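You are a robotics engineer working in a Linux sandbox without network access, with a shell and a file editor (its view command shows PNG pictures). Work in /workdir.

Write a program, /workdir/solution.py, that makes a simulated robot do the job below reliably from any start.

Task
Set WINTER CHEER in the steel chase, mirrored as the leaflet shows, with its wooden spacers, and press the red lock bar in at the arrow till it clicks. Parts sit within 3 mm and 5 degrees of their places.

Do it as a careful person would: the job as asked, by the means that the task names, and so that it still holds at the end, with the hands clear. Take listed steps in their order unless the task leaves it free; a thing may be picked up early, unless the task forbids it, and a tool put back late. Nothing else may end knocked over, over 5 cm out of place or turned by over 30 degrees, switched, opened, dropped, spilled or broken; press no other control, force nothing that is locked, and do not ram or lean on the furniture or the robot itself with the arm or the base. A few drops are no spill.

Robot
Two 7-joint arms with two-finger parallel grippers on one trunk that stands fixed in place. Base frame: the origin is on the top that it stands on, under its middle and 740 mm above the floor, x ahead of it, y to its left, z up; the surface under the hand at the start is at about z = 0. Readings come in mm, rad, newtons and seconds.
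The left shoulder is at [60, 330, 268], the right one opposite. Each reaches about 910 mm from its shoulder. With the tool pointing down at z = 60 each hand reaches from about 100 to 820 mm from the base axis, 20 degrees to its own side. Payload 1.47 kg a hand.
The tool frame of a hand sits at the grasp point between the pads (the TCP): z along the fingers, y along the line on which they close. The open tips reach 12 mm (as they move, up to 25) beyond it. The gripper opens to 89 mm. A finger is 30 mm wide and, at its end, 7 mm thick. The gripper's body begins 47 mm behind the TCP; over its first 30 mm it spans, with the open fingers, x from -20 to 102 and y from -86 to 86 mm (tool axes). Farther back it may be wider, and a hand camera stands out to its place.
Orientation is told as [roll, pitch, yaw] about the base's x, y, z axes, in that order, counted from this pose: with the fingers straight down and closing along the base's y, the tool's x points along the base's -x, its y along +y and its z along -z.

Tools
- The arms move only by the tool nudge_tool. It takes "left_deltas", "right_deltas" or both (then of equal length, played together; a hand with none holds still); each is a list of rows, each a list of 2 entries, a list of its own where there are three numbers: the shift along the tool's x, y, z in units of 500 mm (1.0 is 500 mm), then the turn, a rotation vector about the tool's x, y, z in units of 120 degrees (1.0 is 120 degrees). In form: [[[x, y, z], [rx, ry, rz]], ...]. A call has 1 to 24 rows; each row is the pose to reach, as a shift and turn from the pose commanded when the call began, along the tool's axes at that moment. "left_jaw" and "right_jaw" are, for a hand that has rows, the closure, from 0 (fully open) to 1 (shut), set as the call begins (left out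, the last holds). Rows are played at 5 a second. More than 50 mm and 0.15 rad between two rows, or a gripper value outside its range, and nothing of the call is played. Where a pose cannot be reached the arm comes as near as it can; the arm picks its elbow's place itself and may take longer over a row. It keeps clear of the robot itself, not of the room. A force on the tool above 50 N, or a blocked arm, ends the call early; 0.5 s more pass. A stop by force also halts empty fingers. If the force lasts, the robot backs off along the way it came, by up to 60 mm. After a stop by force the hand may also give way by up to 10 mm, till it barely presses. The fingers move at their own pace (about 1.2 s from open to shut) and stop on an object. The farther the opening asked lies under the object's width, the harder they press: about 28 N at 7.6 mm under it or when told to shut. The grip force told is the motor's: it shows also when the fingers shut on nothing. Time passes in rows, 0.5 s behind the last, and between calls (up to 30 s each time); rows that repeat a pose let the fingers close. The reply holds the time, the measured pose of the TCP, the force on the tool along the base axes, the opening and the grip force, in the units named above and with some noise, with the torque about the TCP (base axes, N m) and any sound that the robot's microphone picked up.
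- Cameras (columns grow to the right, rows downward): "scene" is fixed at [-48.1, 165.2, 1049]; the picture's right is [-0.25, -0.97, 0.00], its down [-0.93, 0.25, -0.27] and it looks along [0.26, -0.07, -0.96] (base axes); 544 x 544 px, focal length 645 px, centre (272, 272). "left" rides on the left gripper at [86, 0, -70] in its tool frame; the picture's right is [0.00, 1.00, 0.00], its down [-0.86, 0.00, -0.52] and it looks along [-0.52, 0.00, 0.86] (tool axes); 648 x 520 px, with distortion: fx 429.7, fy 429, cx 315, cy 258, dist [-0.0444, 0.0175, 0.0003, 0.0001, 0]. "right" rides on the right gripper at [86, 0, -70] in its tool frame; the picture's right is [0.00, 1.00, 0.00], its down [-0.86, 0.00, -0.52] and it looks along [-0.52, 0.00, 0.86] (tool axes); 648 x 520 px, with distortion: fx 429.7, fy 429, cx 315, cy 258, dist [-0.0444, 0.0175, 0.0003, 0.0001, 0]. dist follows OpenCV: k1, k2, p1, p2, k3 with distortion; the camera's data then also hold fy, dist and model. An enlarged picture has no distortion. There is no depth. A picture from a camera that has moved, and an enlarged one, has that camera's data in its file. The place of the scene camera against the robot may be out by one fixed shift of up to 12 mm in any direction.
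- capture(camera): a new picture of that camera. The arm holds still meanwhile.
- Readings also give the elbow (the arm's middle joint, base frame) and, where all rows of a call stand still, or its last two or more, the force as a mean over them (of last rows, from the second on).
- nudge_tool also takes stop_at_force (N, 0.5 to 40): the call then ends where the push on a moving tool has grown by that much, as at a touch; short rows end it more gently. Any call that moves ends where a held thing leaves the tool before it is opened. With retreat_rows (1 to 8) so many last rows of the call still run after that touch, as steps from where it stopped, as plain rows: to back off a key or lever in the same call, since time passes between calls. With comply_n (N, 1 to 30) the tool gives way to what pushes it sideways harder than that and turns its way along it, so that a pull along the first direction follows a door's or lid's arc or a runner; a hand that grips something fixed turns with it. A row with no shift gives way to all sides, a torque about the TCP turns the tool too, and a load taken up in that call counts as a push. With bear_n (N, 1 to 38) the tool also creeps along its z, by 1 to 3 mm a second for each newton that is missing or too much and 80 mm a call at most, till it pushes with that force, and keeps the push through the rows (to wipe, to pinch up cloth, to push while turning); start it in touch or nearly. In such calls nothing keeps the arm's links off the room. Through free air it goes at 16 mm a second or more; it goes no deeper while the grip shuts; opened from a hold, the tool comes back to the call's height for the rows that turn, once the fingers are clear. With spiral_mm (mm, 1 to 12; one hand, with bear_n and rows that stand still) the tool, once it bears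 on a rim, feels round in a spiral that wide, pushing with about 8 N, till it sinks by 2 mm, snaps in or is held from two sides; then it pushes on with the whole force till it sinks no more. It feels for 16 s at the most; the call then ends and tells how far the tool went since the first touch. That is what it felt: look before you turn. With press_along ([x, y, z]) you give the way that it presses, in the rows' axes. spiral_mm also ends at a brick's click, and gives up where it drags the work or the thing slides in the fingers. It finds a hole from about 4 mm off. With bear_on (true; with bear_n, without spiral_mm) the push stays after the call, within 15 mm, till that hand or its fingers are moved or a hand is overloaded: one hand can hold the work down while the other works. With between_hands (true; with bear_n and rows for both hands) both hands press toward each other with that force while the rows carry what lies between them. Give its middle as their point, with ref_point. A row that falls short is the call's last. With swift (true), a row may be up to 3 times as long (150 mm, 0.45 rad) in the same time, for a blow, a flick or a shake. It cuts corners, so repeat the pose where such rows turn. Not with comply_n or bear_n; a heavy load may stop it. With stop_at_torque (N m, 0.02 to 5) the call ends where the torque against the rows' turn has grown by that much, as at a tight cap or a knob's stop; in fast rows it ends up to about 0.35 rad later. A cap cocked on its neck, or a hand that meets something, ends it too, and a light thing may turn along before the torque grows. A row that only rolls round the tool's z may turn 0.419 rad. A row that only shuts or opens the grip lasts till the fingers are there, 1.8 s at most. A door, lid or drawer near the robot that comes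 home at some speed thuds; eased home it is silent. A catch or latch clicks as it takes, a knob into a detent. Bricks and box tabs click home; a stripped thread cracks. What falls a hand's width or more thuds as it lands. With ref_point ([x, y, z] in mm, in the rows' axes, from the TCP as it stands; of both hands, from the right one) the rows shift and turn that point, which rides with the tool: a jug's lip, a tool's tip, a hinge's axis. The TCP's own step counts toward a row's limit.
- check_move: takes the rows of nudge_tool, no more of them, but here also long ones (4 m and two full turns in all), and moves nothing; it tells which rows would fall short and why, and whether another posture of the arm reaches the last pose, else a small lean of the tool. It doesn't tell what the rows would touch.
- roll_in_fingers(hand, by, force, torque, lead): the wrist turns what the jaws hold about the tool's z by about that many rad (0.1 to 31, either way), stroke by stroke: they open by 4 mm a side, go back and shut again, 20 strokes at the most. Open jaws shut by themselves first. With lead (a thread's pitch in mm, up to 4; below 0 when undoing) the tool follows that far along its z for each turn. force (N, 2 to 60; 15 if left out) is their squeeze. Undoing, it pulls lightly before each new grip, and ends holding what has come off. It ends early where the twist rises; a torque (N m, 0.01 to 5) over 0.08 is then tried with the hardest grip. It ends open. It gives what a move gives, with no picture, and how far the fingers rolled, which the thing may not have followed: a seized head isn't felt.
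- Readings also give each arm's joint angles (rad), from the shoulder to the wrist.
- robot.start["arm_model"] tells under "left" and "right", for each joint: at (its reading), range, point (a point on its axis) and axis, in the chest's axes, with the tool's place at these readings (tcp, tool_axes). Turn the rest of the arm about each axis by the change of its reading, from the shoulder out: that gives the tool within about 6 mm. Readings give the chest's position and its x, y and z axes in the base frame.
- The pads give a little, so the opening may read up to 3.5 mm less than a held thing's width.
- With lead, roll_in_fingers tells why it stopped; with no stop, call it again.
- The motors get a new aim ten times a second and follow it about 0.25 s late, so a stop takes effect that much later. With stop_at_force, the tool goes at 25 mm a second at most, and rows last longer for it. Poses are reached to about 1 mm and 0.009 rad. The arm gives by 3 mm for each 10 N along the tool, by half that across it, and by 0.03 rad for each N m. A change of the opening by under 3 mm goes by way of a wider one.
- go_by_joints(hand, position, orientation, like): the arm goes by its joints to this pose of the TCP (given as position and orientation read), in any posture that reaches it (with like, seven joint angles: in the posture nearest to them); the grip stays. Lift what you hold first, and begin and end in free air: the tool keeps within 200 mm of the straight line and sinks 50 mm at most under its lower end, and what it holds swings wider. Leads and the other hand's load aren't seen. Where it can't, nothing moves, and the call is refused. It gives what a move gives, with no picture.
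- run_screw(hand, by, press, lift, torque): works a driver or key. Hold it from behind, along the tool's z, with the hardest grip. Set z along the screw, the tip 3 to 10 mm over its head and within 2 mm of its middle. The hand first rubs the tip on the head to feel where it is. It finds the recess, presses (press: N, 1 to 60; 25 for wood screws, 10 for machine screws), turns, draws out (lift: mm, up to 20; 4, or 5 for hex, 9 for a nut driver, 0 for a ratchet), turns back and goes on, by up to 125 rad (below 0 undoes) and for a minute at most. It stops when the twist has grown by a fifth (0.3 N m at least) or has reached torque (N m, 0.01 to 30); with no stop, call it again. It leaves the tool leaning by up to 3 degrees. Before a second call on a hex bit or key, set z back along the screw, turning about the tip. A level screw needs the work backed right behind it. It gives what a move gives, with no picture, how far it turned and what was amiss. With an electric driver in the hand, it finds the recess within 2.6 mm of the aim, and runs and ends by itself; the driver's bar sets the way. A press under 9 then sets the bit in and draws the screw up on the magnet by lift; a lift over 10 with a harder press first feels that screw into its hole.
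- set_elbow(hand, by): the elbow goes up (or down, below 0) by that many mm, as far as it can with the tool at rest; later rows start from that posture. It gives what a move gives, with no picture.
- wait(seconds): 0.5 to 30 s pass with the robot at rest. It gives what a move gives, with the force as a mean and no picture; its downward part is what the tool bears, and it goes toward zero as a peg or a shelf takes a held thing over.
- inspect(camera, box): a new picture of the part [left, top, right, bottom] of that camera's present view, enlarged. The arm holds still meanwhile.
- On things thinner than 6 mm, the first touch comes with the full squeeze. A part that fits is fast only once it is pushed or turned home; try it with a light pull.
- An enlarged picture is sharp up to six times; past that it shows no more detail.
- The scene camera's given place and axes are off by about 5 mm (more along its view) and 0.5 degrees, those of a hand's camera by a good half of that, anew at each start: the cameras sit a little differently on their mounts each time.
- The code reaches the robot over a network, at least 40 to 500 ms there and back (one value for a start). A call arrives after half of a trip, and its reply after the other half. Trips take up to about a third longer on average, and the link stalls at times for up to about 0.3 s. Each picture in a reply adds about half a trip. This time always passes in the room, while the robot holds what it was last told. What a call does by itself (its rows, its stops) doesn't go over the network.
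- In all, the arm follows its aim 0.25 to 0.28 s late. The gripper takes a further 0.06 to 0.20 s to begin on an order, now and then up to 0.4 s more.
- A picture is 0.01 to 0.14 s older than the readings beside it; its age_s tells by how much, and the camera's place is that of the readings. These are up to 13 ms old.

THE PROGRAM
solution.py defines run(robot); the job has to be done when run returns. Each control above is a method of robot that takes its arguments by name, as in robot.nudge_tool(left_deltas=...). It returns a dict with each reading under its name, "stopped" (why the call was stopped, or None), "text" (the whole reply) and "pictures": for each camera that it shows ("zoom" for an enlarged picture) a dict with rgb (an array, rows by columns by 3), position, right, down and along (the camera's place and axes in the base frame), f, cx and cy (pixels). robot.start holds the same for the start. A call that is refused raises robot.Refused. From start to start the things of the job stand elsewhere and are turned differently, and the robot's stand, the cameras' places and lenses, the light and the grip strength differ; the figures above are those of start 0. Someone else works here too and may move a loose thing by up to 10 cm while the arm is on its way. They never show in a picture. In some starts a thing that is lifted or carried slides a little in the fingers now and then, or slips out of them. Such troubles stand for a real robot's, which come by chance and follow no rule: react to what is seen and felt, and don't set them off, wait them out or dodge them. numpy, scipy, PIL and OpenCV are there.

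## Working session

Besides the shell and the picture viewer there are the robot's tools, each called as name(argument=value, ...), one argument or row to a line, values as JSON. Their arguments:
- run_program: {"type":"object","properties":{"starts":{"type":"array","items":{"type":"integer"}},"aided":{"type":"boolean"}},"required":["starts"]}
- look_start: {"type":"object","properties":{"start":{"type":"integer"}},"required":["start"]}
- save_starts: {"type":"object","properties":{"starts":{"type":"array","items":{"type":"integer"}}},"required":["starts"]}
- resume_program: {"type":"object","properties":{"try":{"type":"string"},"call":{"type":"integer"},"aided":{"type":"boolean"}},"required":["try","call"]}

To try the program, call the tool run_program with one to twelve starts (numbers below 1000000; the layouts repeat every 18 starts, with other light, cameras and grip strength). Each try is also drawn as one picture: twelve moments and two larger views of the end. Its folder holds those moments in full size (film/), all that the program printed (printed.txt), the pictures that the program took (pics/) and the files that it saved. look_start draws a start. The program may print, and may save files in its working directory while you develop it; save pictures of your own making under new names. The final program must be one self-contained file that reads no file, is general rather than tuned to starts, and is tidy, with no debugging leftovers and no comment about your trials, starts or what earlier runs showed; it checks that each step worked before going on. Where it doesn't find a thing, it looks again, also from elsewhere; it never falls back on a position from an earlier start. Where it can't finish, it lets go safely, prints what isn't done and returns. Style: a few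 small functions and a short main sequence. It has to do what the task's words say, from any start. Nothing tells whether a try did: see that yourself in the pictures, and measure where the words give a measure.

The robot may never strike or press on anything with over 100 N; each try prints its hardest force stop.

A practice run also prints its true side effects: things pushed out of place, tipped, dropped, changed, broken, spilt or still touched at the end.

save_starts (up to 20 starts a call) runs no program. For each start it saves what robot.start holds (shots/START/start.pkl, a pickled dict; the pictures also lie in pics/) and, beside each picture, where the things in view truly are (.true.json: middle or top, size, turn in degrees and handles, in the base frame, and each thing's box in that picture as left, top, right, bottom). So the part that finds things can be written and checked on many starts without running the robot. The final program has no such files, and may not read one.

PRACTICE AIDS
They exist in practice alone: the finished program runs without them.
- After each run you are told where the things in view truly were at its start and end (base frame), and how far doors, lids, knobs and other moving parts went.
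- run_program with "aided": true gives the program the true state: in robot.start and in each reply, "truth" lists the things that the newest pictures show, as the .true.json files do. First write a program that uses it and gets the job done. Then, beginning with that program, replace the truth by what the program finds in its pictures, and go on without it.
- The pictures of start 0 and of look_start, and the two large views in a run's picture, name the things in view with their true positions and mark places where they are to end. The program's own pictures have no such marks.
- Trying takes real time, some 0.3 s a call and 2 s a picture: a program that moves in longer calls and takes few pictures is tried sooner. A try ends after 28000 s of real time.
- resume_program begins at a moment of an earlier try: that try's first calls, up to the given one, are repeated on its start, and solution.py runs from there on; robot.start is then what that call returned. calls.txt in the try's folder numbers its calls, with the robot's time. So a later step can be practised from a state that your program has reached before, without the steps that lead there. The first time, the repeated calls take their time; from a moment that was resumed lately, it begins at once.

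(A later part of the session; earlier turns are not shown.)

View /workdir/my/a.png

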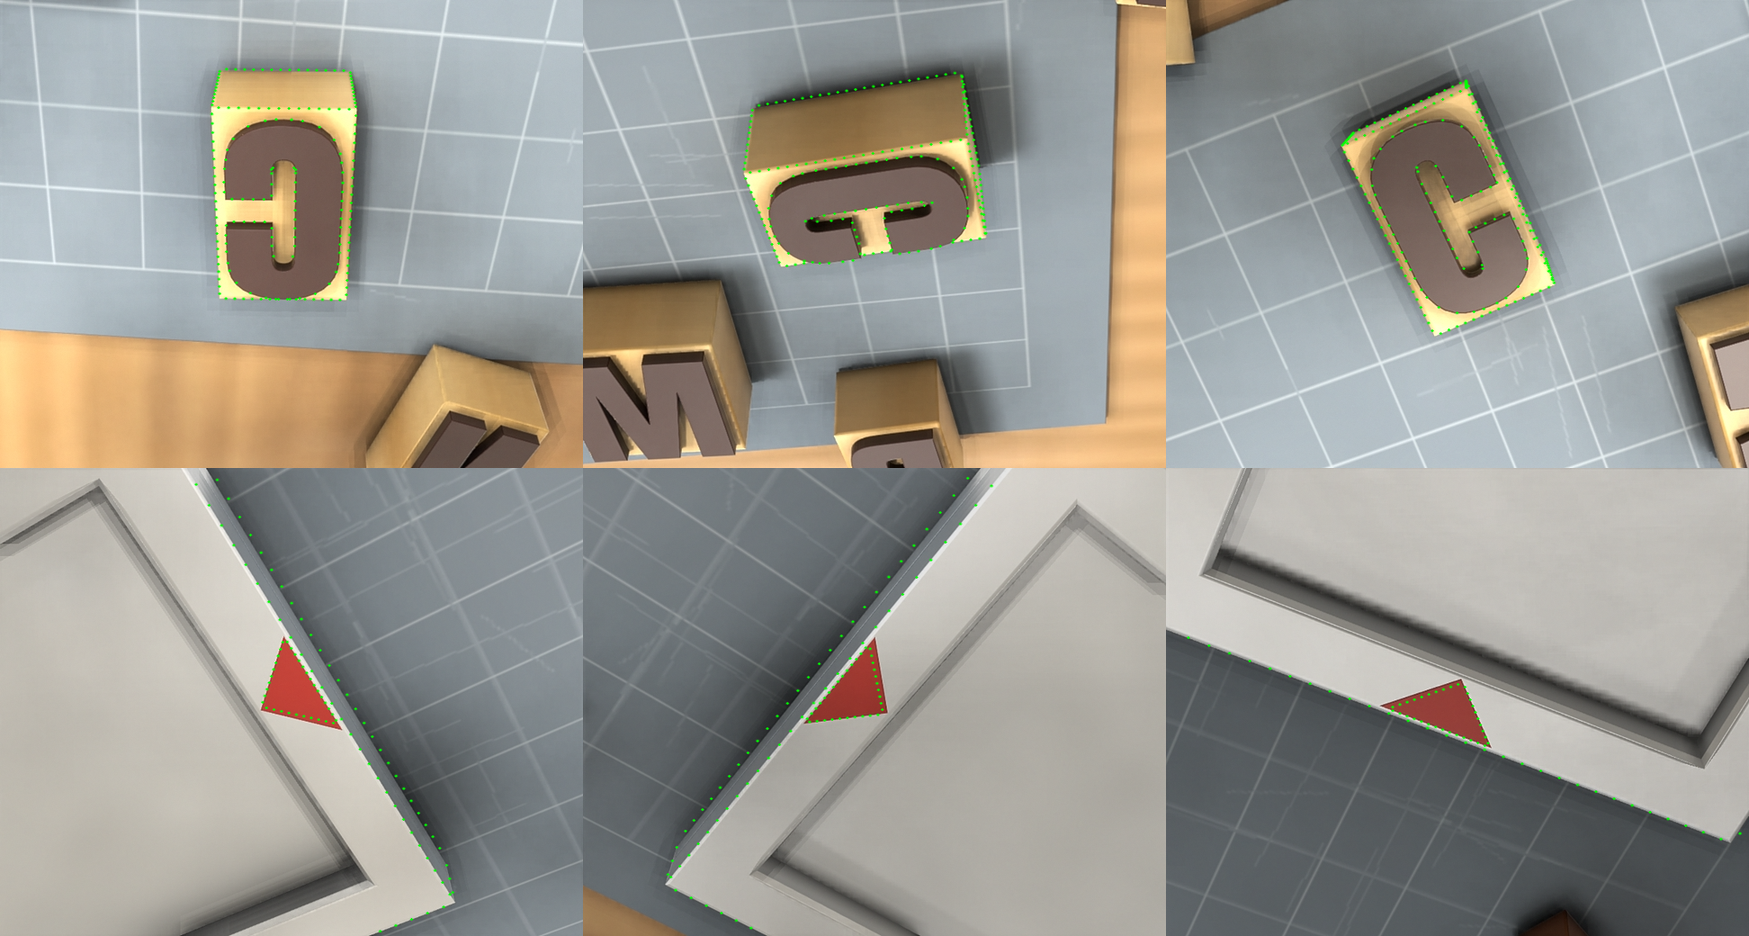

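```bash
cd /workdir; ls; ls src my runs; cat src/build.sh src/a_head.py src/b_shapes.py
```

```text
my
pics
runs
shots
solution.py
src
start0
my:
FIX3.pkl
G.pkl
a.png
ch.png
fake.py
geo.py
kin0.py
leaf.png
lib0.py
mont.py
scenes0.png
scenes1.png
scenes2.png
t1.py
t2.py
t3.py
t4.py
t5.py
t6.py
t7.py
tab.py
views.py

runs:
002_start3
003_start3
004_start14
005_start14
006_start0
006_start10
006_start12
006_start14
006_start15
006_start3
006_start4
006_start9
007_start3

src:
a_head.py
b_shapes.py
build.sh
c_arm.py
d_view.py
x_shapes.py
x_survey.py
z_debug.py
#!/bin/bash
cd /workdir/src; cat "$@" > /workdir/solution.py
"""Set WINTER CHEER in the steel chase and lock it with the red bar.

Lengths are in mm and angles in rad. A pose is a 4 x 4 matrix in the base frame.
"""
import functools
import heapq
import itertools
from dataclasses import dataclass, field

import cv2
import numpy as np
from scipy import ndimage
from scipy.spatial.transform import Rotation


class Trouble(Exception):
    """A step did not work out."""


# ---------------------------------------------------------------- geometry

X, Y, Z = range(3)


def turn(axis, angle):
    """Pose (or array of poses) turned about one coordinate axis."""
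    angle = np.asarray(angle, float)
    i, j = (axis + 1) % 3, (axis + 2) % 3
    pose = np.zeros(angle.shape + (4, 4))
    pose[..., axis, axis] = pose[..., 3, 3] = 1
    pose[..., i, i] = pose[..., j, j] = np.cos(angle)
    pose[..., j, i] = np.sin(angle)
    pose[..., i, j] = -pose[..., j, i]
    return pose


def shift(x=0.0, y=0.0, z=0.0):
    pose = np.eye(4)
    pose[:3, 3] = x, y, z
    return pose


def flat(x, y, z, yaw):
    return shift(x, y, z) @ turn(Z, yaw)


def twist(step):
    """Pose of a shift and a rotation vector."""
    pose = shift(*step[:3])
    pose[:3, :3] = cv2.Rodrigues(np.array(step[3:], float))[0]
    return pose


def untwist(pose):
    return np.r_[pose[:3, 3], Rotation.from_matrix(pose[:3, :3]).as_rotvec()]


def inv(pose):
    return np.linalg.inv(pose)


def apply(pose, points):
    points = np.asarray(points, float)
    return points @ np.swapaxes(pose[..., :3, :3], -1, -2) + (pose[:3, 3] if pose.ndim == 2 else pose[..., None, :3, 3])


def yaw_of(pose):
    return np.arctan2(pose[1, 0], pose[0, 0])


def apart(a, b):
    """Distance of two poses across the table."""
    return np.linalg.norm(a[:2, 3] - b[:2, 3])


def norm(vectors):
    return np.sqrt((vectors * vectors).sum(-1))


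def grid(*axes):
    return np.stack(np.meshgrid(*axes, indexing="ij"), -1).reshape(-1, len(axes)).astype(float)


def box_distance(points, low, high):
    """Distance of points from a box, below zero inside it."""
    out = np.maximum(np.subtract(low, points), np.subtract(points, high))
    return norm(np.maximum(out, 0)) + np.minimum(out.max(-1), 0)


def box_crossed(eye, points, low, high, beyond=False):
    """Whether the line of sight to each point passes through a box before it gets there (or beyond it)."""
    rays = points - eye
    length = norm(rays)
    slope = length[:, None] / np.where(rays == 0, 1e-9, rays)
    first, second = (np.add(low, 0.05) - eye) * slope, (np.subtract(high, 0.05) - eye) * slope
    enter, leave = np.minimum(first, second).max(1), np.maximum(first, second).min(1)
    return (enter < leave) & (beyond | (enter < length))


# ---------------------------------------------------------------- the parts

GLYPHS = {  # outlines of the mirrored letters, as x y pairs; F, M and U are spares
    "W": "-18.2 19 -9.3 19 -6.8 -4.9 -4.2 19 4.2 19 6.8 -4.9 9.3 19 18.2 19 13.2 -19 2.3 -19 0 -.7 -2.3 -19 -13.2 -19",
    "I": "-4.4 19 4.4 19 4.4 -19 -4.4 -19",
    "N": "-11.2 19 -2.4 19 -2.4 .9 2 19 11.2 19 11.2 -19 2.3 -19 2.3 .1 -2.4 -19 -11.2 -19",
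    "T": "-9.9 19 9.9 19 9.9 11.8 4.5 11.8 4.5 -19 -4.5 -19 -4.5 11.8 -9.9 11.8",
    "E": "-8.9 19 9.35 19 9.35 -19 -9.35 -19 -9.35 -11.8 .2 -11.8 .2 -2.8 -8.5 -2.8 -8.5 4.2 .2 4.2 .2 11.8 -8.9 11.8",
    "R": "11.15 19 11.15 -19 1.9 -19 1.9 -1.5 -.8 -2.1 -1.7 -4.3 -1.7 -19 -10.6 -19 -10.6 -4.8 -9.6 -1 -6.7 .9 "
         "-10.2 3.5 -11.15 8.4 -10.8 12.8 -9.4 16.5 -6.8 18.4 -3 19 | 1.9 12.1 -1.3 11.8 -2.4 8.4 -1.3 5.2 1.9 4.9",
    "C": "-11 4 -11 9 -10.3 13.4 -8.2 16.5 -4.8 18.4 0 19 4.8 18.4 8.2 16.5 10.3 13.4 11 9 11 -9 10.3 -13.4 8.2 -16.5 "
         "4.8 -18.4 0 -19 -4.8 -18.4 -8.2 -16.5 -10.3 -13.4 -11 -9 -11 -2.65 -2.25 -2.65 -2.25 -9.5 -1.6 -11.6 0 -12.3 "
         "1.6 -11.6 2.25 -9.5 2.25 9.5 1.6 11.7 0 12.4 -1.6 11.7 -2.25 9.5 -2.25 4",
    "H": "-11.2 19 -2.25 19 -2.25 5.4 2.25 5.4 2.25 19 11.2 19 11.2 -19 2.25 -19 2.25 -1.6 -2.25 -1.6 -2.25 -19 "
         "-11.2 -19",
    "F": "-9.1 19 9.1 19 9.1 -19 0 -19 0 -1.7 -8.7 -1.7 -8.7 5.5 0 5.5 0 11.7 -9.1 11.7",
    "M": "-17.85 19 -3.85 19 0 -4 3.85 19 17.85 19 17.85 -19 9.6 -19 9.6 8.3 4 -19 -4 -19 -9.6 8.3 -9.6 -19 -17.85 -19",
    "U": "-11 19 -2.3 19 -2.3 -9.5 -1.6 -11.6 0 -12.3 1.6 -11.6 2.3 -9.5 2.3 19 11 19 11 -8 10.3 -13 8.2 -16.4 "
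         "4.8 -18.4 0 -19 -4.8 -18.4 -8.2 -16.4 -10.3 -13 -11 -8"}
LETTER_LENGTH, LETTER_BODY, LETTER_HEIGHT = 42.0, 20.0, 23.0
FLOOR, RIM, POCKET = 8.0, 16.0, np.array([85.5, 52.0])  # the chase's heights, and half the size of its opening
ARROW = np.array([(-99.5, -11), (-88, 0), (-99.5, 11)])
RED, TAN, WHITE = (1, -1.65, 0.65), (1, 0.5, -0.7), (0, 0, 1)  # weights on log R, G, B that bring a colour out


def prism_edges(outline, low, high, spacing):
    """Rows of point, direction and the two face normals, along the edges of an anticlockwise outline's prism."""
    up, rows = np.array([0, 0, 1.0]), []
    corners = np.c_[outline, np.full(len(outline), low)]
    sides = np.roll(corners, -1, 0) - corners
    normals = np.cross(sides, up) / norm(sides)[:, None]
    for corner, side, normal, before in zip(corners, sides, normals, np.roll(normals, 1, 0)):
        rise = (high - low) * up
        for start, way, face in ((corner, side, -up), (corner + rise, side, up), (corner, rise, before)):
            count = int(norm(way) / spacing)
            rows += [(start + way * (i + 0.7) / (count + 0.4), way / norm(way), normal, face) for i in range(count)]
    return np.array(rows)


class Shape:
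    """A part made of boxes. Its frame stands in the middle of its foot, turned like the chase once it is set."""

    def __init__(self, name, boxes, colour, symmetric=False):
        self.name, self.boxes, self.colour, self.symmetric = name, np.array(boxes, float), colour, symmetric
        self.corners = np.concatenate([grid(*box.T) for box in self.boxes])
        self.size = np.ptp(self.corners, axis=0)
        spacing = 1.2 + self.size.max() / 70
        self.edges = np.concatenate([prism_edges(grid(*box.T[:2])[[0, 2, 3, 1]], *box[:, Z], spacing) for box in self.boxes])
        self.plan = grid(*[np.arange(-r, r + 0.1, 2 * r / round(2 * r / spacing)) for r in self.size[:2] / 2 + 4.4], [0])
        self.outside = np.min([box_distance(self.plan[:, :2], *box[:, :2]) for box in self.boxes], 0)

    def covers(self, eye, points, beyond=False):
        return np.any([box_crossed(eye, points, *box, beyond) for box in self.boxes], 0)

    def pattern(self, eye):
        """Points that show the part's colour (1) and points that do not (0), seen from the eye."""
        top = (0, 0, self.size[Z])
        face, ring = self.plan[self.outside < -0.5] + top, self.plan[self.outside > 0.5]
        ring = np.r_[ring, ring + top]
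        ring = ring[~self.covers(eye, ring, beyond=True)]
        return np.r_[face, ring], np.r_[np.ones(len(face)), np.zeros(len(ring))]

    def edge_weights(self, eye):
        """How much each edge point counts, seen from the eye; edges at the foot lie in shadow."""
        points = self.edges[:, 0]
        facing = np.einsum("nfi,ni->nf", self.edges[:, 2:], eye - points) > 0
        return facing.any(1) * ~self.covers(eye, points) * np.where(points[:, Z] > 0, 1, 0.3)


class Letter(Shape):
    """A tan block with a dark letter raised on it."""

    def __init__(self, name):
        outlines = [np.array(text.split(), float).reshape(-1, 2)[::-1] for text in GLYPHS[name].split("|")]
        half = np.array([max(outlines[0][:, X].max() + 2, 7), LETTER_LENGTH / 2])
        super().__init__(name, [((*-half, 0), (*half, LETTER_BODY))], TAN, symmetric=name in "IN")
        self.edges = np.concatenate([self.edges] + [prism_edges(o, LETTER_BODY, LETTER_HEIGHT, 2) for o in outlines])
        self.ink = cv2.fillPoly(np.zeros((300, 300), np.uint8), [np.int32(o * 5 + 150.5) for o in outlines], 1)
        self.ink = cv2.erode(self.ink, np.ones((3, 3), np.uint8)) > 0
        self.plan = self.plan[self.outside < -0.5]

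    def inked(self, points):
        column, row = np.clip(points[:, :2] * 5 + 150.5, 0, 299).astype(int).T
        return self.ink[row, column]

    def covers(self, eye, points, beyond=False):
        rays = (eye - points) / np.maximum(eye[Z] - points[:, 2:], 1e-3)
        behind = [self.inked(points + rays * (z - points[:, 2:])) for z in np.linspace(LETTER_BODY + 1, LETTER_HEIGHT, 3)]
        return super().covers(eye, points, beyond) | (np.any(behind, 0) & (points[:, Z] < LETTER_BODY + 1))

    def pattern(self, eye):
        dark, light = self.plan[self.inked(self.plan)] + (0, 0, LETTER_HEIGHT), self.plan + (0, 0, LETTER_BODY)
        light = light[~self.inked(light) & ~self.covers(eye, light)]
        return np.r_[light, dark], np.r_[np.ones(len(light)), np.zeros(len(dark))]

    def edge_weights(self, eye):
        points = self.edges[:, 0]
        crease = (np.einsum("nfi,ni->nf", self.edges[:, 2:], eye - points) > 0).all(1)
        return super().edge_weights(eye) * np.where(crease, 0.5 * (points[:, Z] <= LETTER_BODY), 1)


class Chase(Shape):
    """The steel frame, known by its outer edges and its arrow."""

    def __init__(self):
        super().__init__("chase", [((-100.5, -67, 0), (100.5, 67, RIM))], WHITE)
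        arrow = prism_edges(ARROW, RIM - 1, RIM + 0.2, 1.5)
        self.edges = np.r_[self.edges, arrow[arrow[:, 0, Z] > RIM]]
        self.plan, self.outside = self.plan[self.outside > -8], self.outside[self.outside > -8]


LETTERS = {name: Letter(name) for name in GLYPHS}
SPACER = Shape("spacer", [((-7.4, -21, 0), (7.4, 21, 18))], RED, symmetric=True)
BAR = Shape("spacing bar", [((-77.4, -9, 0), (77.4, 9, 15))], RED, symmetric=True)
LOCK = Shape("lock bar", [((0, -51.5, 0), (16, 51.5, 20)), ((-16, -14, 8), (0, 14, 20))], RED)
CHASE = Chase()


@dataclass(eq=False)
class Part:
    shape: Shape
    pose: np.ndarray
    likeness: float = 0.0  # how well its pattern matched
    support: float = 0.0  # the share of its edges that were found
```

```bash
cd /workdir; cat src/c_arm.py
```

```text
# ---------------------------------------------------------------- the arms' build

DOWN = turn(Y, np.pi)
SHOULDERS = {"left": (60, 330, 268), "right": (60, -330, 268)}
JOINT_SIGNS = {"left": np.array([-1, 1, -1, 1, -1, 1, -1]), "right": np.ones(7)}
JOINT_OFFSETS = [(0, 0, 0), (0, 0, 0), (0, 0, 293), (52.5, 0, 0), (-77.5, 0, 342.5), (0, 0, 0), (-76, 0, 246.8)]
JOINT_LOW = np.array([-2.8, -1.85, -2.8, 0.6, -2.8, -1.5, -2.8])
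JOINT_HIGH = np.array([2.8, 1.85, 2.8, 3.08, 2.8, 2.9, 2.8])
PARKED = np.array([0.1, -0.2, 0, 1.0, 0, 1.5, 0])
CAPSULES = [  # link, one end, other end, radius, number of spheres
    (0, (0, 0, -250), (0, 0, 0), 54, 7), (1, (0, 85, 0), (0, 85, 110), 54, 3), (1, (0, 0, 115), (0, 0, 225), 50, 3),
    (3, (0, 25, 0), (0, -80, 0), 55, 3), (3, (-40, -75, 50), (-77, -70, 100), 53, 2),
    (3, (-77, 0, 100), (-77, 0, 200), 49, 3), (4, (0, -45, -80), (0, -50, 0), 47, 3),
    (5, (0, 0, 0), (-76, 0, 0), 49, 3), (5, (-76, 0, 45), (-76, 0, 90), 46, 2),
    (6, (0, -20, -115), (0, 20, -115), 40, 2), (6, (0, -26, -72), (0, 26, -72), 32, 3),
    (6, (-38, 0, -95), (-38, 0, -120), 24, 2), (6, (55, 0, -105), (92, 0, -80), 22, 2)]
SPHERES = [(link, np.linspace(a, b, n)) for link, a, b, _, n in CAPSULES]
RADII = np.r_[np.repeat([c[3] for c in CAPSULES], [c[4] for c in CAPSULES]), [14, 17, 16] * 2]
UPPER_ARM, HAND = slice(0, 13), slice(21, None)
MAST = np.r_[[(0, 0, 25)], np.linspace((0, 0, 110), (-190, 0, 800), 20)]
MAST_RADII = np.r_[56, [24] * 20]
MAST_PLATE = (-110, -26, 86), (73, 26, 107)
FULL_OPENING = 89.0


def tip_depth(opening):
    """How far the finger tips reach beyond the TCP."""
    return np.interp(opening, [0, 17, 30, 41, 49, 58, 67, 78, 89], [24.5, 25.3, 24.9, 24, 23.1, 21.5, 19.4, 16.3, 12.2])


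def link_poses(side, joints):
    angles = joints * JOINT_SIGNS[side] + [0, 0, 0, 0, 0, 0, np.pi]
    poses = [shift(*SHOULDERS[side])]
    for j, offset in enumerate(JOINT_OFFSETS):
        poses.append(poses[-1] @ shift(*offset) @ turn(Y if j % 2 else Z, angles[..., j]))
    return poses[1:]


def arm_spheres(side, joints, opening):
    """Centres of the spheres, of RADII, that cover an arm."""
    links = link_poses(side, joints)
    tip = tip_depth(opening)
    finger = np.array([(0, 44 + opening / 3, tip - 75), (0, opening / 2 + 9, tip - 46), (0, opening / 2 + 2, tip - 17)])
    parts = SPHERES + [(6, finger), (6, finger * (1, -1, 1))]
    return np.concatenate([apply(links[link], centres) for link, centres in parts], -2)


def postures(side, tool):
    """Joint angles that put the tool at this pose, sampled over the last joint's range."""
    q7, wrist_branch, lean = grid(np.arange(-2.8, 2.8, 0.04), (1, -1), (1, -1)).T
    hand = tool @ turn(Z, -q7 - np.pi) @ inv(shift(*JOINT_OFFSETS[6]))
    reach = np.einsum("nij,ni->nj", hand[:, :3, :3], hand[:, :3, 3] - SHOULDERS[side])
    (ax, _, az), (bx, _, bz) = np.add(*JOINT_OFFSETS[2:4]), JOINT_OFFSETS[4]
    upper, lower = np.hypot(ax, az), np.hypot(bx, bz)
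    with np.errstate(invalid="ignore"):
        bend = np.arccos((norm(reach) ** 2 - upper ** 2 - lower ** 2) / (2 * upper * lower))
        q4 = bend + np.arctan2(ax, az) - np.arctan2(bx, bz)
        across, along = bx + ax * np.cos(q4) - az * np.sin(q4), bz + ax * np.sin(q4) + az * np.cos(q4)
        rx, ry, rz = reach.T
        q6 = np.arctan2(-rx, rz) + wrist_branch * np.arccos(along / np.hypot(rx, rz))
        q5 = np.arctan2(-ry * across, (rx * np.cos(q6) + rz * np.sin(q6)) * across)
        arm = hand @ turn(Y, -q6) @ turn(Z, -q5) @ turn(Y, -q4)
        q2 = lean * np.arccos(arm[:, 2, 2])
        q1, q3 = np.arctan2(lean * arm[:, 1, 2], lean * arm[:, 0, 2]), np.arctan2(lean * arm[:, 2, 1], -lean * arm[:, 2, 0])
        joints = (np.c_[q1, q2, q3, q4, q5, q6, q7] * JOINT_SIGNS[side] + np.pi) % (2 * np.pi) - np.pi
        return joints[((joints > JOINT_LOW) & (joints < JOINT_HIGH)).all(1)]


# ---------------------------------------------------------------- moving without touching

MAT_SIZE = np.array([283.0, 652.0])
LEAFLET_HEIGHT, LEAFLET_LEAN = 268, 0.51
CLUTTER = 36  # nothing that lies on the table or in the chase is higher


@dataclass
class Room:
    """What stands round the work. Until it has been seen, it is taken to be as near as it can be."""
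    wall: np.ndarray = field(default_factory=lambda: shift(y=-475))  # its y points into the room
    leaflet: np.ndarray = field(default_factory=lambda: shift(400))  # the middle of its foot, x pointing behind it
    leaflet_half: float = 2000.0
    mat: np.ndarray = field(default_factory=lambda: shift(300))

    def distance(self, points):
        depth, along, height = np.moveaxis(apply(inv(self.leaflet), points), -1, 0)
        face = np.maximum(height * np.sin(LEAFLET_LEAN) - depth * np.cos(LEAFLET_LEAN), height - LEAFLET_HEIGHT)
        leaflet = box_distance(np.stack([face, along], -1), (-1e4, -self.leaflet_half), (0, self.leaflet_half))
        next_place = box_distance(apply(inv(self.mat), points), (-150, MAT_SIZE[Y] / 2 + 160, 0), (500, 2000, 270))
        back_wall = 200 - depth + 200 * (self.leaflet_half > 1000)
        return np.minimum.reduce([apply(inv(self.wall), points)[..., Y], leaflet, next_place, back_wall])

    def ground(self, points):
        """Height of the mat or of the bare table under points."""
        return np.where((abs(apply(inv(self.mat), points)[..., :2]) < MAT_SIZE / 2).all(-1), 0.0, -2.0)


def sphere_gap(centres, radii, others, other_radii):
    gaps = norm(centres[..., :, None, :] - others[..., None, :, :]) - radii[:, None] - other_radii
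    return gaps.min((-1, -2))


class Arm:
    """One arm with its gripper, camera and latest readings."""

    def __init__(self, robot, side, room):
        self.robot, self.side, self.room = robot, side, room
        self.other = None
        self.load = np.zeros((0, 3))  # corners of what it holds, in the tool's frame
        self.camera_fix = np.zeros(7)
        self.read(robot.start)

    def read(self, reply):
        self.reply = reply
        self.tool = shift(*reply[self.side + "_position"])
        self.tool[:3, :3] = Rotation.from_euler("xyz", reply[self.side + "_orientation"]).as_matrix() @ DOWN[:3, :3]
        self.joints = np.array(reply[self.side + "_joint angles"])
        self.force = np.array(reply[self.side + "_ft_force"])
        self.opening = reply[self.side + "_width"]

    def spheres(self):
        return arm_spheres(self.side, self.joints, self.opening)

    def clearance(self, joints, opening=None, other_joints=PARKED):
        """Least gap to the room and to the robot itself, for each row of joint angles."""
        own = arm_spheres(self.side, joints, self.opening if opening is None else opening)
        others = np.r_[arm_spheres(self.other.side, other_joints, FULL_OPENING), MAST]
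        body = np.concatenate([own, apply(link_poses(self.side, joints)[6], self.load)], -2)
        radii = np.r_[RADII, np.full(len(self.load), 2)]
        fixed = np.minimum(self.room.distance(body), box_distance(body, *MAST_PLATE))
        return np.minimum.reduce([
            (fixed - radii).min(-1), (own[:, 7:-6, Z] - RADII[7:-6]).min(-1) - CLUTTER / 2,
            sphere_gap(body, radii, others, np.r_[RADII, MAST_RADII]),
            sphere_gap(own[:, HAND], RADII[HAND], own[:, UPPER_ARM], RADII[UPPER_ARM])])

    def best_posture(self, tools, opening=None, like=None):
        """Cost and joint angles of the best posture for the first of some nearby tool poses, or None."""
        joints = postures(self.side, tools[0])
        if like is None:
            cost = joints ** 2 @ (0.15, 0.1, 0.25, 0, 0.25, 0, 0.05)
        else:
            cost = norm(joints - like) ** 2
        order = np.argsort(cost)[:70]
        joints, cost, gap = joints[order], cost[order], np.inf
        for tool in tools:
            there = postures(self.side, tool)
            if not len(joints) or not len(there):
                return None
            steps = norm(joints[:, None] - there)
            gap = np.minimum(gap, np.where(steps.min(1) < 0.9, self.clearance(there[steps.argmin(1)], opening), -1))
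        cost = np.where(gap > 3, cost + np.maximum(30 - gap, 0) / 10, np.inf)
        return (cost.min(), joints[cost.argmin()]) if np.isfinite(cost.min()) else None

    def lowest(self, joints):
        """Height of the lowest finger tip or held corner."""
        reach = self.opening / 2 + 7
        tips = grid((-15, 15), (-reach, reach), [tip_depth(self.opening)])
        return apply(link_poses(self.side, joints)[6], np.r_[tips, self.load])[..., Z].min(-1)

    def leg_is_free(self, start, goal):
        way = np.linspace(start, goal, 4 + int(abs(goal - start).max() / 0.06))
        gap, low = self.clearance(way, other_joints=self.other.joints), self.lowest(way)
        return gap.min() > min(9, gap[0], gap[-1]) - 1.5 and low.min() > min(CLUTTER + 2, low[0], low[-1]) - 2

    def detours(self, goal):
        """Postures by way of which the goal may be reached, each with a cost for its height."""
        middle = (self.joints + goal) / 2
        ends = [link_poses(self.side, joints)[6] for joints in (self.joints, middle, goal)]
        ends[1][Z, 3] = (ends[0][Z, 3] + ends[2][Z, 3]) / 2
        for (like, tool), rise in itertools.product(zip((self.joints, middle, goal), ends), (8, 70, 200)):
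            hub = tool.copy()
            hub[:2, 3] = 290, SHOULDERS[self.side][Y] / 6
            for pose in (tool, hub):
                found = self.best_posture([shift(z=rise) @ pose], like=like)
                if found:
                    yield found[1], rise / 100
        yield np.r_[PARKED[:6], middle[6]], 4

    def route(self, goal):
        """Postures to pass, joined by free straight legs in joint space."""
        if self.leg_is_free(self.joints, goal):
            return [goal]
        nodes = [(self.joints, 0), (goal, 0), *self.detours(goal)]
        queue, reached = [(0, 0, [0])], set()
        while queue:
            _, cost, way = heapq.heappop(queue)
            here = nodes[way[-1]][0]
            if way[-1] in reached or (len(way) > 1 and not self.leg_is_free(nodes[way[-2]][0], here)):
                continue
            if way[-1] == 1:
                return [nodes[i][0] for i in way[1:]]
            reached.add(way[-1])
            for i, (joints, toll) in enumerate(nodes):
                further = cost + norm(joints - here) + toll + 0.3
                heapq.heappush(queue, (further + norm(goal - joints), further, way + [i]))
        raise Trouble(f"the {self.side} arm has no free way")

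    def run_leg(self, goal):
        """Go straight in joint space, in pieces short enough to be taken as they are planned."""
        start, middle, end = link_poses(self.side, np.linspace(self.joints, goal, 3))[6]
        pieces = 1 + int(np.sqrt(norm((middle - (start + end) / 2)[:3, 3] * (1, 1, 2)) / 90))
        for joints in np.linspace(self.joints, goal, pieces + 1)[1:]:
            tool = link_poses(self.side, joints)[6]
            angles = Rotation.from_matrix((tool @ DOWN)[:3, :3]).as_euler("xyz")
            try:
                self.read(self.robot.go_by_joints(hand=self.side, position=tool[:3, 3].tolist(),
                                                  orientation=angles.tolist(), like=joints.tolist()))
            except self.robot.Refused as refusal:
                raise Trouble(f"the {self.side} arm cannot go there: {refusal}") from None
            log('leg', self.side, self.reply['clock'], joints, 'off', abs(joints - self.joints).max())  #DEBUG
            if self.reply["stopped"]:
                raise Trouble(self.reply["stopped"])

    def park(self):
        if abs(self.joints - PARKED)[[1, 3, 5]].max() > 0.3:
            for joints in self.route(PARKED):
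                self.run_leg(joints)

    def travel(self, goal):
        """Move through free air to a posture, with the other arm out of the way."""
        self.other.park()
        for joints in self.route(goal):
            self.run_leg(joints)

    def nudge(self, step, row_length=20.0, rest=0, opening=None, **options):
        """Shift and turn the tool by a step in its own axes. Tells why it stopped early, if it did."""
        count = int(np.clip(np.ceil(max(norm(step[:3]) / row_length, norm(step[3:]) / 0.1)), 1, 24 - rest))
        unit = np.reshape(step, (2, 3)) / [[500], [np.radians(120)]]
        options[self.side + "_deltas"] = [(unit * min((i + 1) / count, 1)).tolist() for i in range(count + rest)]
        if opening is not None:
            options[self.side + "_jaw"] = float(np.clip(1 - opening / FULL_OPENING, 0, 1))
        self.read(self.robot.nudge_tool(**options))
        log('nudge', self.side, self.reply['clock'], step[:3], '->', self.tool[:3, 3], self.reply[self.side + '_orientation'], 'F', self.force, 'w', self.opening, self.reply[self.side + '_grip_force'], extra(self.reply))  #DEBUG
        return self.reply["stopped"]

    def move(self, tool, **options):
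        """Move the tool straight to a nearby pose."""
        return self.nudge(untwist(inv(self.tool) @ tool), **options)

    def set_opening(self, opening):
        self.nudge(np.zeros(6), rest=2, opening=opening)

    def picture(self, box=None):
        if box is None:
            return View(self.robot.capture(camera=self.side)["pictures"][self.side], self)
        return View(self.robot.inspect(camera=self.side, box=[int(b) for b in box])["pictures"]["zoom"], self)
```

```bash
cd /workdir; cat src/d_view.py src/x_survey.py src/z_debug.py
```

```text
# ---------------------------------------------------------------- pictures

CAMERA = shift(86, 0, -70) @ turn(Y, -0.5432) @ turn(Z, np.pi / 2)  # a hand camera in its tool's frame
FOCAL, CENTRE, PICTURE = 429.5, np.array([315, 258]), np.array([648, 520])


class View:
    """A picture of a hand camera, with where the camera and the robot were."""

    def __init__(self, picture, arm):
        self.raw, self.side, self.fix = picture, arm.side, np.array(arm.camera_fix)  #DEBUG
        self.rgb = np.ascontiguousarray(picture["rgb"])
        self.tool, self.opening = arm.tool.copy(), arm.opening
        axes = Rotation.from_matrix(np.transpose([picture[key] for key in ("right", "down", "along")]))
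        self.tool[:3, :3] = axes.as_matrix() @ CAMERA[:3, :3].T
        self.robot = np.r_[arm.spheres(), arm.other.spheres()]
        self.told_focal = np.array([picture["f"], picture.get("fy", picture["f"])])
        self.centre = np.array([picture["cx"], picture["cy"]]) - 0.5
        self.radial = picture.get("dist", (0, 0))[:2]
        self.correct(arm.camera_fix)

    def correct(self, fix):
        """Apply a calibration: the camera's shift and turn on its mount, and the error of its focal length."""
        self.camera = self.tool @ CAMERA @ twist(fix[:6])
        self.eye, self.focal = self.camera[:3, 3], self.told_focal * (1 + fix[6])

    def pixels(self, points):
        local = (points - self.eye) @ self.camera[:3, :3]
        ray = local[..., :2] / np.maximum(local[..., 2:], 1e-3)
        square = np.minimum((ray * ray).sum(-1, keepdims=True), 4)
        return ray * (1 + square * (self.radial[0] + square * self.radial[1])) * self.focal + self.centre

    def point(self, pixels, height):
        """Where the rays through pixels are at this height."""
        ray = (pixels - self.centre) / self.focal
        square = (ray * ray).sum(-1, keepdims=True)
        ray = ray / (1 + square * (self.radial[0] + square * self.radial[1]))
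        ray = np.concatenate([ray, np.ones_like(square)], -1) @ self.camera[:3, :3].T
        return self.eye + ray * (height - self.eye[Z]) / ray[..., 2:]

    def scale(self, point):
        """Pixels to the mm at a point."""
        return self.focal[0] / max((point - self.eye) @ self.camera[:3, Z], 30)

    def shows(self, points, parts=()):
        """Which points lie in the picture and are hidden neither by the fingers nor by these parts."""
        pixels = self.pixels(points)
        seen = ((pixels > 2) & (pixels < np.array(self.rgb.shape[1::-1]) - 3)).all(1)
        finger = np.array([(-17, self.opening / 2 + 1.5, -60), (17, self.opening / 2 + 17, tip_depth(self.opening) + 1)])
        for box in (finger, np.sort(finger * (1, -1, 1), 0)):
            seen &= ~box_crossed(apply(inv(self.tool), self.eye), apply(inv(self.tool), points), *box)
        for part in parts:
            seen &= ~part.shape.covers(apply(inv(part.pose), self.eye), apply(inv(part.pose), points))
        return seen

    def blurred(self, sigma):
        return cv2.GaussianBlur(self.rgb.astype(np.float32), (0, 0), sigma)

    def colour(self, weights, sigma=0.6):
        return np.log(self.blurred(sigma) + 12) @ np.float32(weights)


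def sample(image, pixels):
    pixels = np.clip(pixels, -1e4, 1e4).astype(np.float32)
    return cv2.remap(image, pixels[..., 0], pixels[..., 1], cv2.INTER_LINEAR, borderMode=cv2.BORDER_REPLICATE)


def blur_for(pixels):
    """One of a few blur widths, suited to samples that many pixels apart."""
    return 0.6 * 1.5 ** max(round(np.log(pixels * 0.8) / np.log(1.5)), 0)


def match(view, shape, pose, reach=0.0, step=1.5):
    """The part shifted across the table, by up to reach, to where its pattern matches best."""
    points, labels = shape.pattern(apply(inv(pose), view.eye))
    points = apply(pose, points)
    seen = view.shows(points)
    if seen.mean() < 0.6 or np.ptp(labels[seen]) == 0:
        return Part(shape, pose)
    points, labels, middle = points[seen], labels[seen] - labels[seen].mean(), points.mean(0)
    steps = np.arange(-(reach // step), reach // step + 1) * step
    shifts = grid(steps, steps, [0])
    pixels = view.pixels(points) + (view.pixels(middle + shifts) - view.pixels(middle))[:, None]
    values = sample(view.colour(shape.colour, blur_for(0.7 * step * view.scale(middle))), pixels)
    likeness = values @ np.float32(labels) / (len(labels) * labels.std() * np.hypot(values.std(1), 0.03))
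    return Part(shape, shift(*shifts[likeness.argmax()]) @ pose, likeness.max())


def edge_offsets(view, part, reach, others=()):
    """Points on a part's edges, the directions across them, how far off the picture has them, and their weights."""
    weights = part.shape.edge_weights(apply(inv(part.pose), view.eye))
    points = apply(part.pose, part.shape.edges[:, 0])
    used = (weights > 0) & view.shows(points, others)
    points, along = points[used], part.shape.edges[used, 1] @ part.pose[:3, :3].T
    across = np.cross(along, points - view.eye)
    across /= norm(across)[:, None]
    if not used.any():
        return points, across, np.zeros(0), np.zeros(0), np.zeros(0)
    scale = view.scale(points.mean(0))
    step = max(reach, 2 / scale) / 7
    places = np.arange(-8, 9)
    image = view.blurred(blur_for(step * scale))
    lines = points[:, None] + places[:, None] * step * across[:, None]
    profile = sum(sample(image, view.pixels(lines + slide * along[:, None])) for slide in (-0.6, 0, 0.6)) / 3
    change = norm(profile[:, 2:] - profile[:, :-2]) / (profile.mean((1, 2)) + 30)[:, None]
    best = (change * np.exp(-(places[1:-1] / 6.0) ** 2))[:, 1:-1].argmax(1)
    before, peak, after = change[np.arange(len(best))[:, None], best[:, None] + np.arange(3)].T
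    fine = np.clip((after - before) / np.maximum(2 * (2 * peak - before - after), 1e-6), -1, 1)
    return points, across, (places[best + 2] + fine) * step, weights[used], np.minimum(peak / min(step * scale, 1) / 0.12, 1)


def twist_rows(pose, points, across):
    """How a small shift and turn in the axes of a pose moves points across their edges."""
    across = across @ pose[:3, :3]
    return np.c_[across, np.cross(apply(inv(pose), points), across)]


def robust_step(rows, offsets, weights, tolerance, freedom, pull):
    """Least-squares step that discounts outliers, drawn toward pull as far as the rows leave it open."""
    stiffness, step = 1 / np.square(freedom), np.zeros(len(freedom))
    for width in (3, 1.5, 1, 1):
        weighted = rows.T * weights / (tolerance * (1 + ((offsets - rows @ step) / (width * tolerance)) ** 2)) ** 2
        step = np.linalg.solve(weighted @ rows + np.diag(stiffness), weighted @ offsets + stiffness * pull)
    return step


LYING = (9, 9, 0.15, 0.006, 0.006, 0.3)  # how freely a fit may shift and turn a part, along and about its axes


def fit(view, part, freedom=LYING, reaches=(2.5, 1.6, 1, 0.7), others=()):
    """The part moved so that its edges lie on those in the picture."""
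    fitted = Part(part.shape, part.pose)
    for reach in reaches:
        points, across, offsets, weights, contrast = edge_offsets(view, fitted, reach, others)
        if len(points) < 12:
            return Part(part.shape, part.pose)
        tolerance = max(0.4 * reach, 0.6 / view.scale(points.mean(0)))
        rows = twist_rows(fitted.pose, points, across)
        step = robust_step(rows, offsets, weights * contrast, tolerance, freedom, untwist(inv(fitted.pose) @ part.pose))
        fitted.pose = fitted.pose @ twist(step)
        fitted.support = np.average((abs(offsets - rows @ step) < tolerance) * contrast, weights=weights)
    fitted.likeness = match(view, part.shape, fitted.pose).likeness
    return fitted


def calibrate(views, parts):
    """The camera correction with which the parts, fitted in the first view, agree in all views."""
    fix, freedom = np.zeros(7), np.r_[1, 1, 1, 0.003, 0.003, 0.003, 0.005, np.tile(LYING, len(parts))]
    first = [part.pose for part in parts]
    for reach in (9, 9, 6, 4, 2.5, 1.5, 1, 0.7, 0.7):
        system = []
        for view, (k, part) in itertools.product(views, enumerate(parts)):
            view.correct(fix)
            points, across, offsets, weights, contrast = edge_offsets(view, part, reach)
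            rows = np.zeros((len(points), len(freedom)))
            rows[:, :6] = -twist_rows(view.camera, points, across)
            rows[:, 6] = -(rows[:, :2] * apply(inv(view.camera), points)[:, :2]).sum(1)
            rows[:, 7 + 6 * k:13 + 6 * k] = twist_rows(part.pose, points, across)
            system.append(np.c_[rows, offsets, weights * contrast])
        system = np.concatenate(system)
        pull = np.concatenate([-fix] + [untwist(inv(part.pose) @ pose) for part, pose in zip(parts, first)])
        step = robust_step(system[:, :-2], system[:, -2], system[:, -1], 0.4 * reach, freedom, pull)
        fix = fix + step[:7]
        for part, move in zip(parts, step[7:].reshape(-1, 6)):
            part.pose = part.pose @ twist(move)
    return fix, np.average(abs(system[:, -2]) < 0.3, weights=system[:, -1])


def hidden(eye, points, centres, radii):
    """Whether one of the spheres stands between the eye and each point."""
    rays, ways = points - eye, centres - eye
    along = np.clip(rays @ ways.T / (rays * rays).sum(-1)[:, None], 0, 1)
    return (norm(along[..., None] * rays[:, None] - ways) < radii).any(1)


def in_sight(camera, spheres, points):
    """Which points a hand camera sees well: from above, past the fingers and past the robot."""
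    local = apply(inv(camera), points)
    pixels = local[:, :2] / np.maximum(local[:, 2:], 1) * FOCAL + CENTRE
    rays = camera[:3, 3] - points
    seen = ((pixels > 35) & (pixels < (610, 300))).all(1) & (rays[:, Z] > 0.77 * norm(rays))
    centres, radii = np.r_[spheres, MAST, [(45, 0, 96)]], np.r_[RADII, RADII, MAST_RADII, 30] + 8
    far = norm(centres - camera[:3, 3]) > 150
    seen[seen] = ~hidden(camera[:3, 3], points[seen], centres[far], radii[far])
    return seen


def lookouts(arms):
    out = []
    for arm, x, y, yaw, lean in itertools.product(arms, (130, 270, 410), (-480, -330, -170, 0, 170, 300), range(4), (0.35,)):
        if abs(y - SHOULDERS[arm.side][Y]) > 350: continue
        camera = flat(x, y, 400, yaw * np.pi / 2) @ turn(Y, lean) @ DOWN @ shift(*-CAMERA[:3, 3]) @ CAMERA
        found = arm.best_posture([camera @ inv(CAMERA)], FULL_OPENING)
        if found:
            out.append((arm, found[1], camera, np.r_[arm_spheres(arm.side, found[1], FULL_OPENING), arm_spheres(arm.other.side, PARKED, FULL_OPENING)], found[0]))
    return out

def run(robot):
    room = Room()
    L, R = arms = Arm(robot, 'left', room), Arm(robot, 'right', room)
    L.other, R.other = R, L
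    t = time.time()
    outs = lookouts(arms)
    cells = grid(np.arange(0, 560, 25), np.arange(-460, 410, 25), [20])
    sights = np.array([in_sight(o[2], o[3], cells) for o in outs])
    log(len(outs), time.time() - t, len(cells), sights.any(0).sum())
    todo = sights.any(0); last = L
    for i in range(9):
        gain = (sights & todo).sum(1) * np.array([(1.4 if o[0] is last else 1) / (1 + o[4] / 10) for o in outs])
        k = gain.argmax()
        if gain[k] < 2: break
        arm, joints = outs[k][:2]
        log('look', arm.side, outs[k][2][:3, 3], gain[k])
        try:
            t = time.time()
            arm.travel(joints); last = arm
            log('travel', time.time() - t)
            keep('survey', arm.picture()); todo &= ~sights[k]
        except Trouble as e:
            print(e); sights[k] = False
import pickle, time
np.set_printoptions(precision=2, suppress=True, linewidth=200)
LOGF = []
def log(*a):
    if not LOGF: LOGF.append(open('log.txt', 'w'))
    print(*[round(float(x), 2) if isinstance(x, (float, np.floating)) else x for x in a], file=LOGF[0], flush=True)
def extra(r):
    return ' | '.join(l[:110] for l in r['text'].split('\n') if not l.startswith(('left_', 'right_', 'chest', 'clock', 'left joints allow', 'right joints allow')))
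SAVED = [0]
def keep(tag, view, **more):
    d = {k: v for k, v in view.raw.items()}
    d['rgb'] = cv2.imencode('.png', d['rgb'])[1]
    SAVED[0] += 1
    with open('views.pkl', 'ab') as f: pickle.dump(dict(tag=tag, n=SAVED[0], raw=d, tool=view.tool, side=view.side, opening=view.opening, fix=view.fix, robot=view.robot, **more), f)
    log('view', SAVED[0], tag)
```

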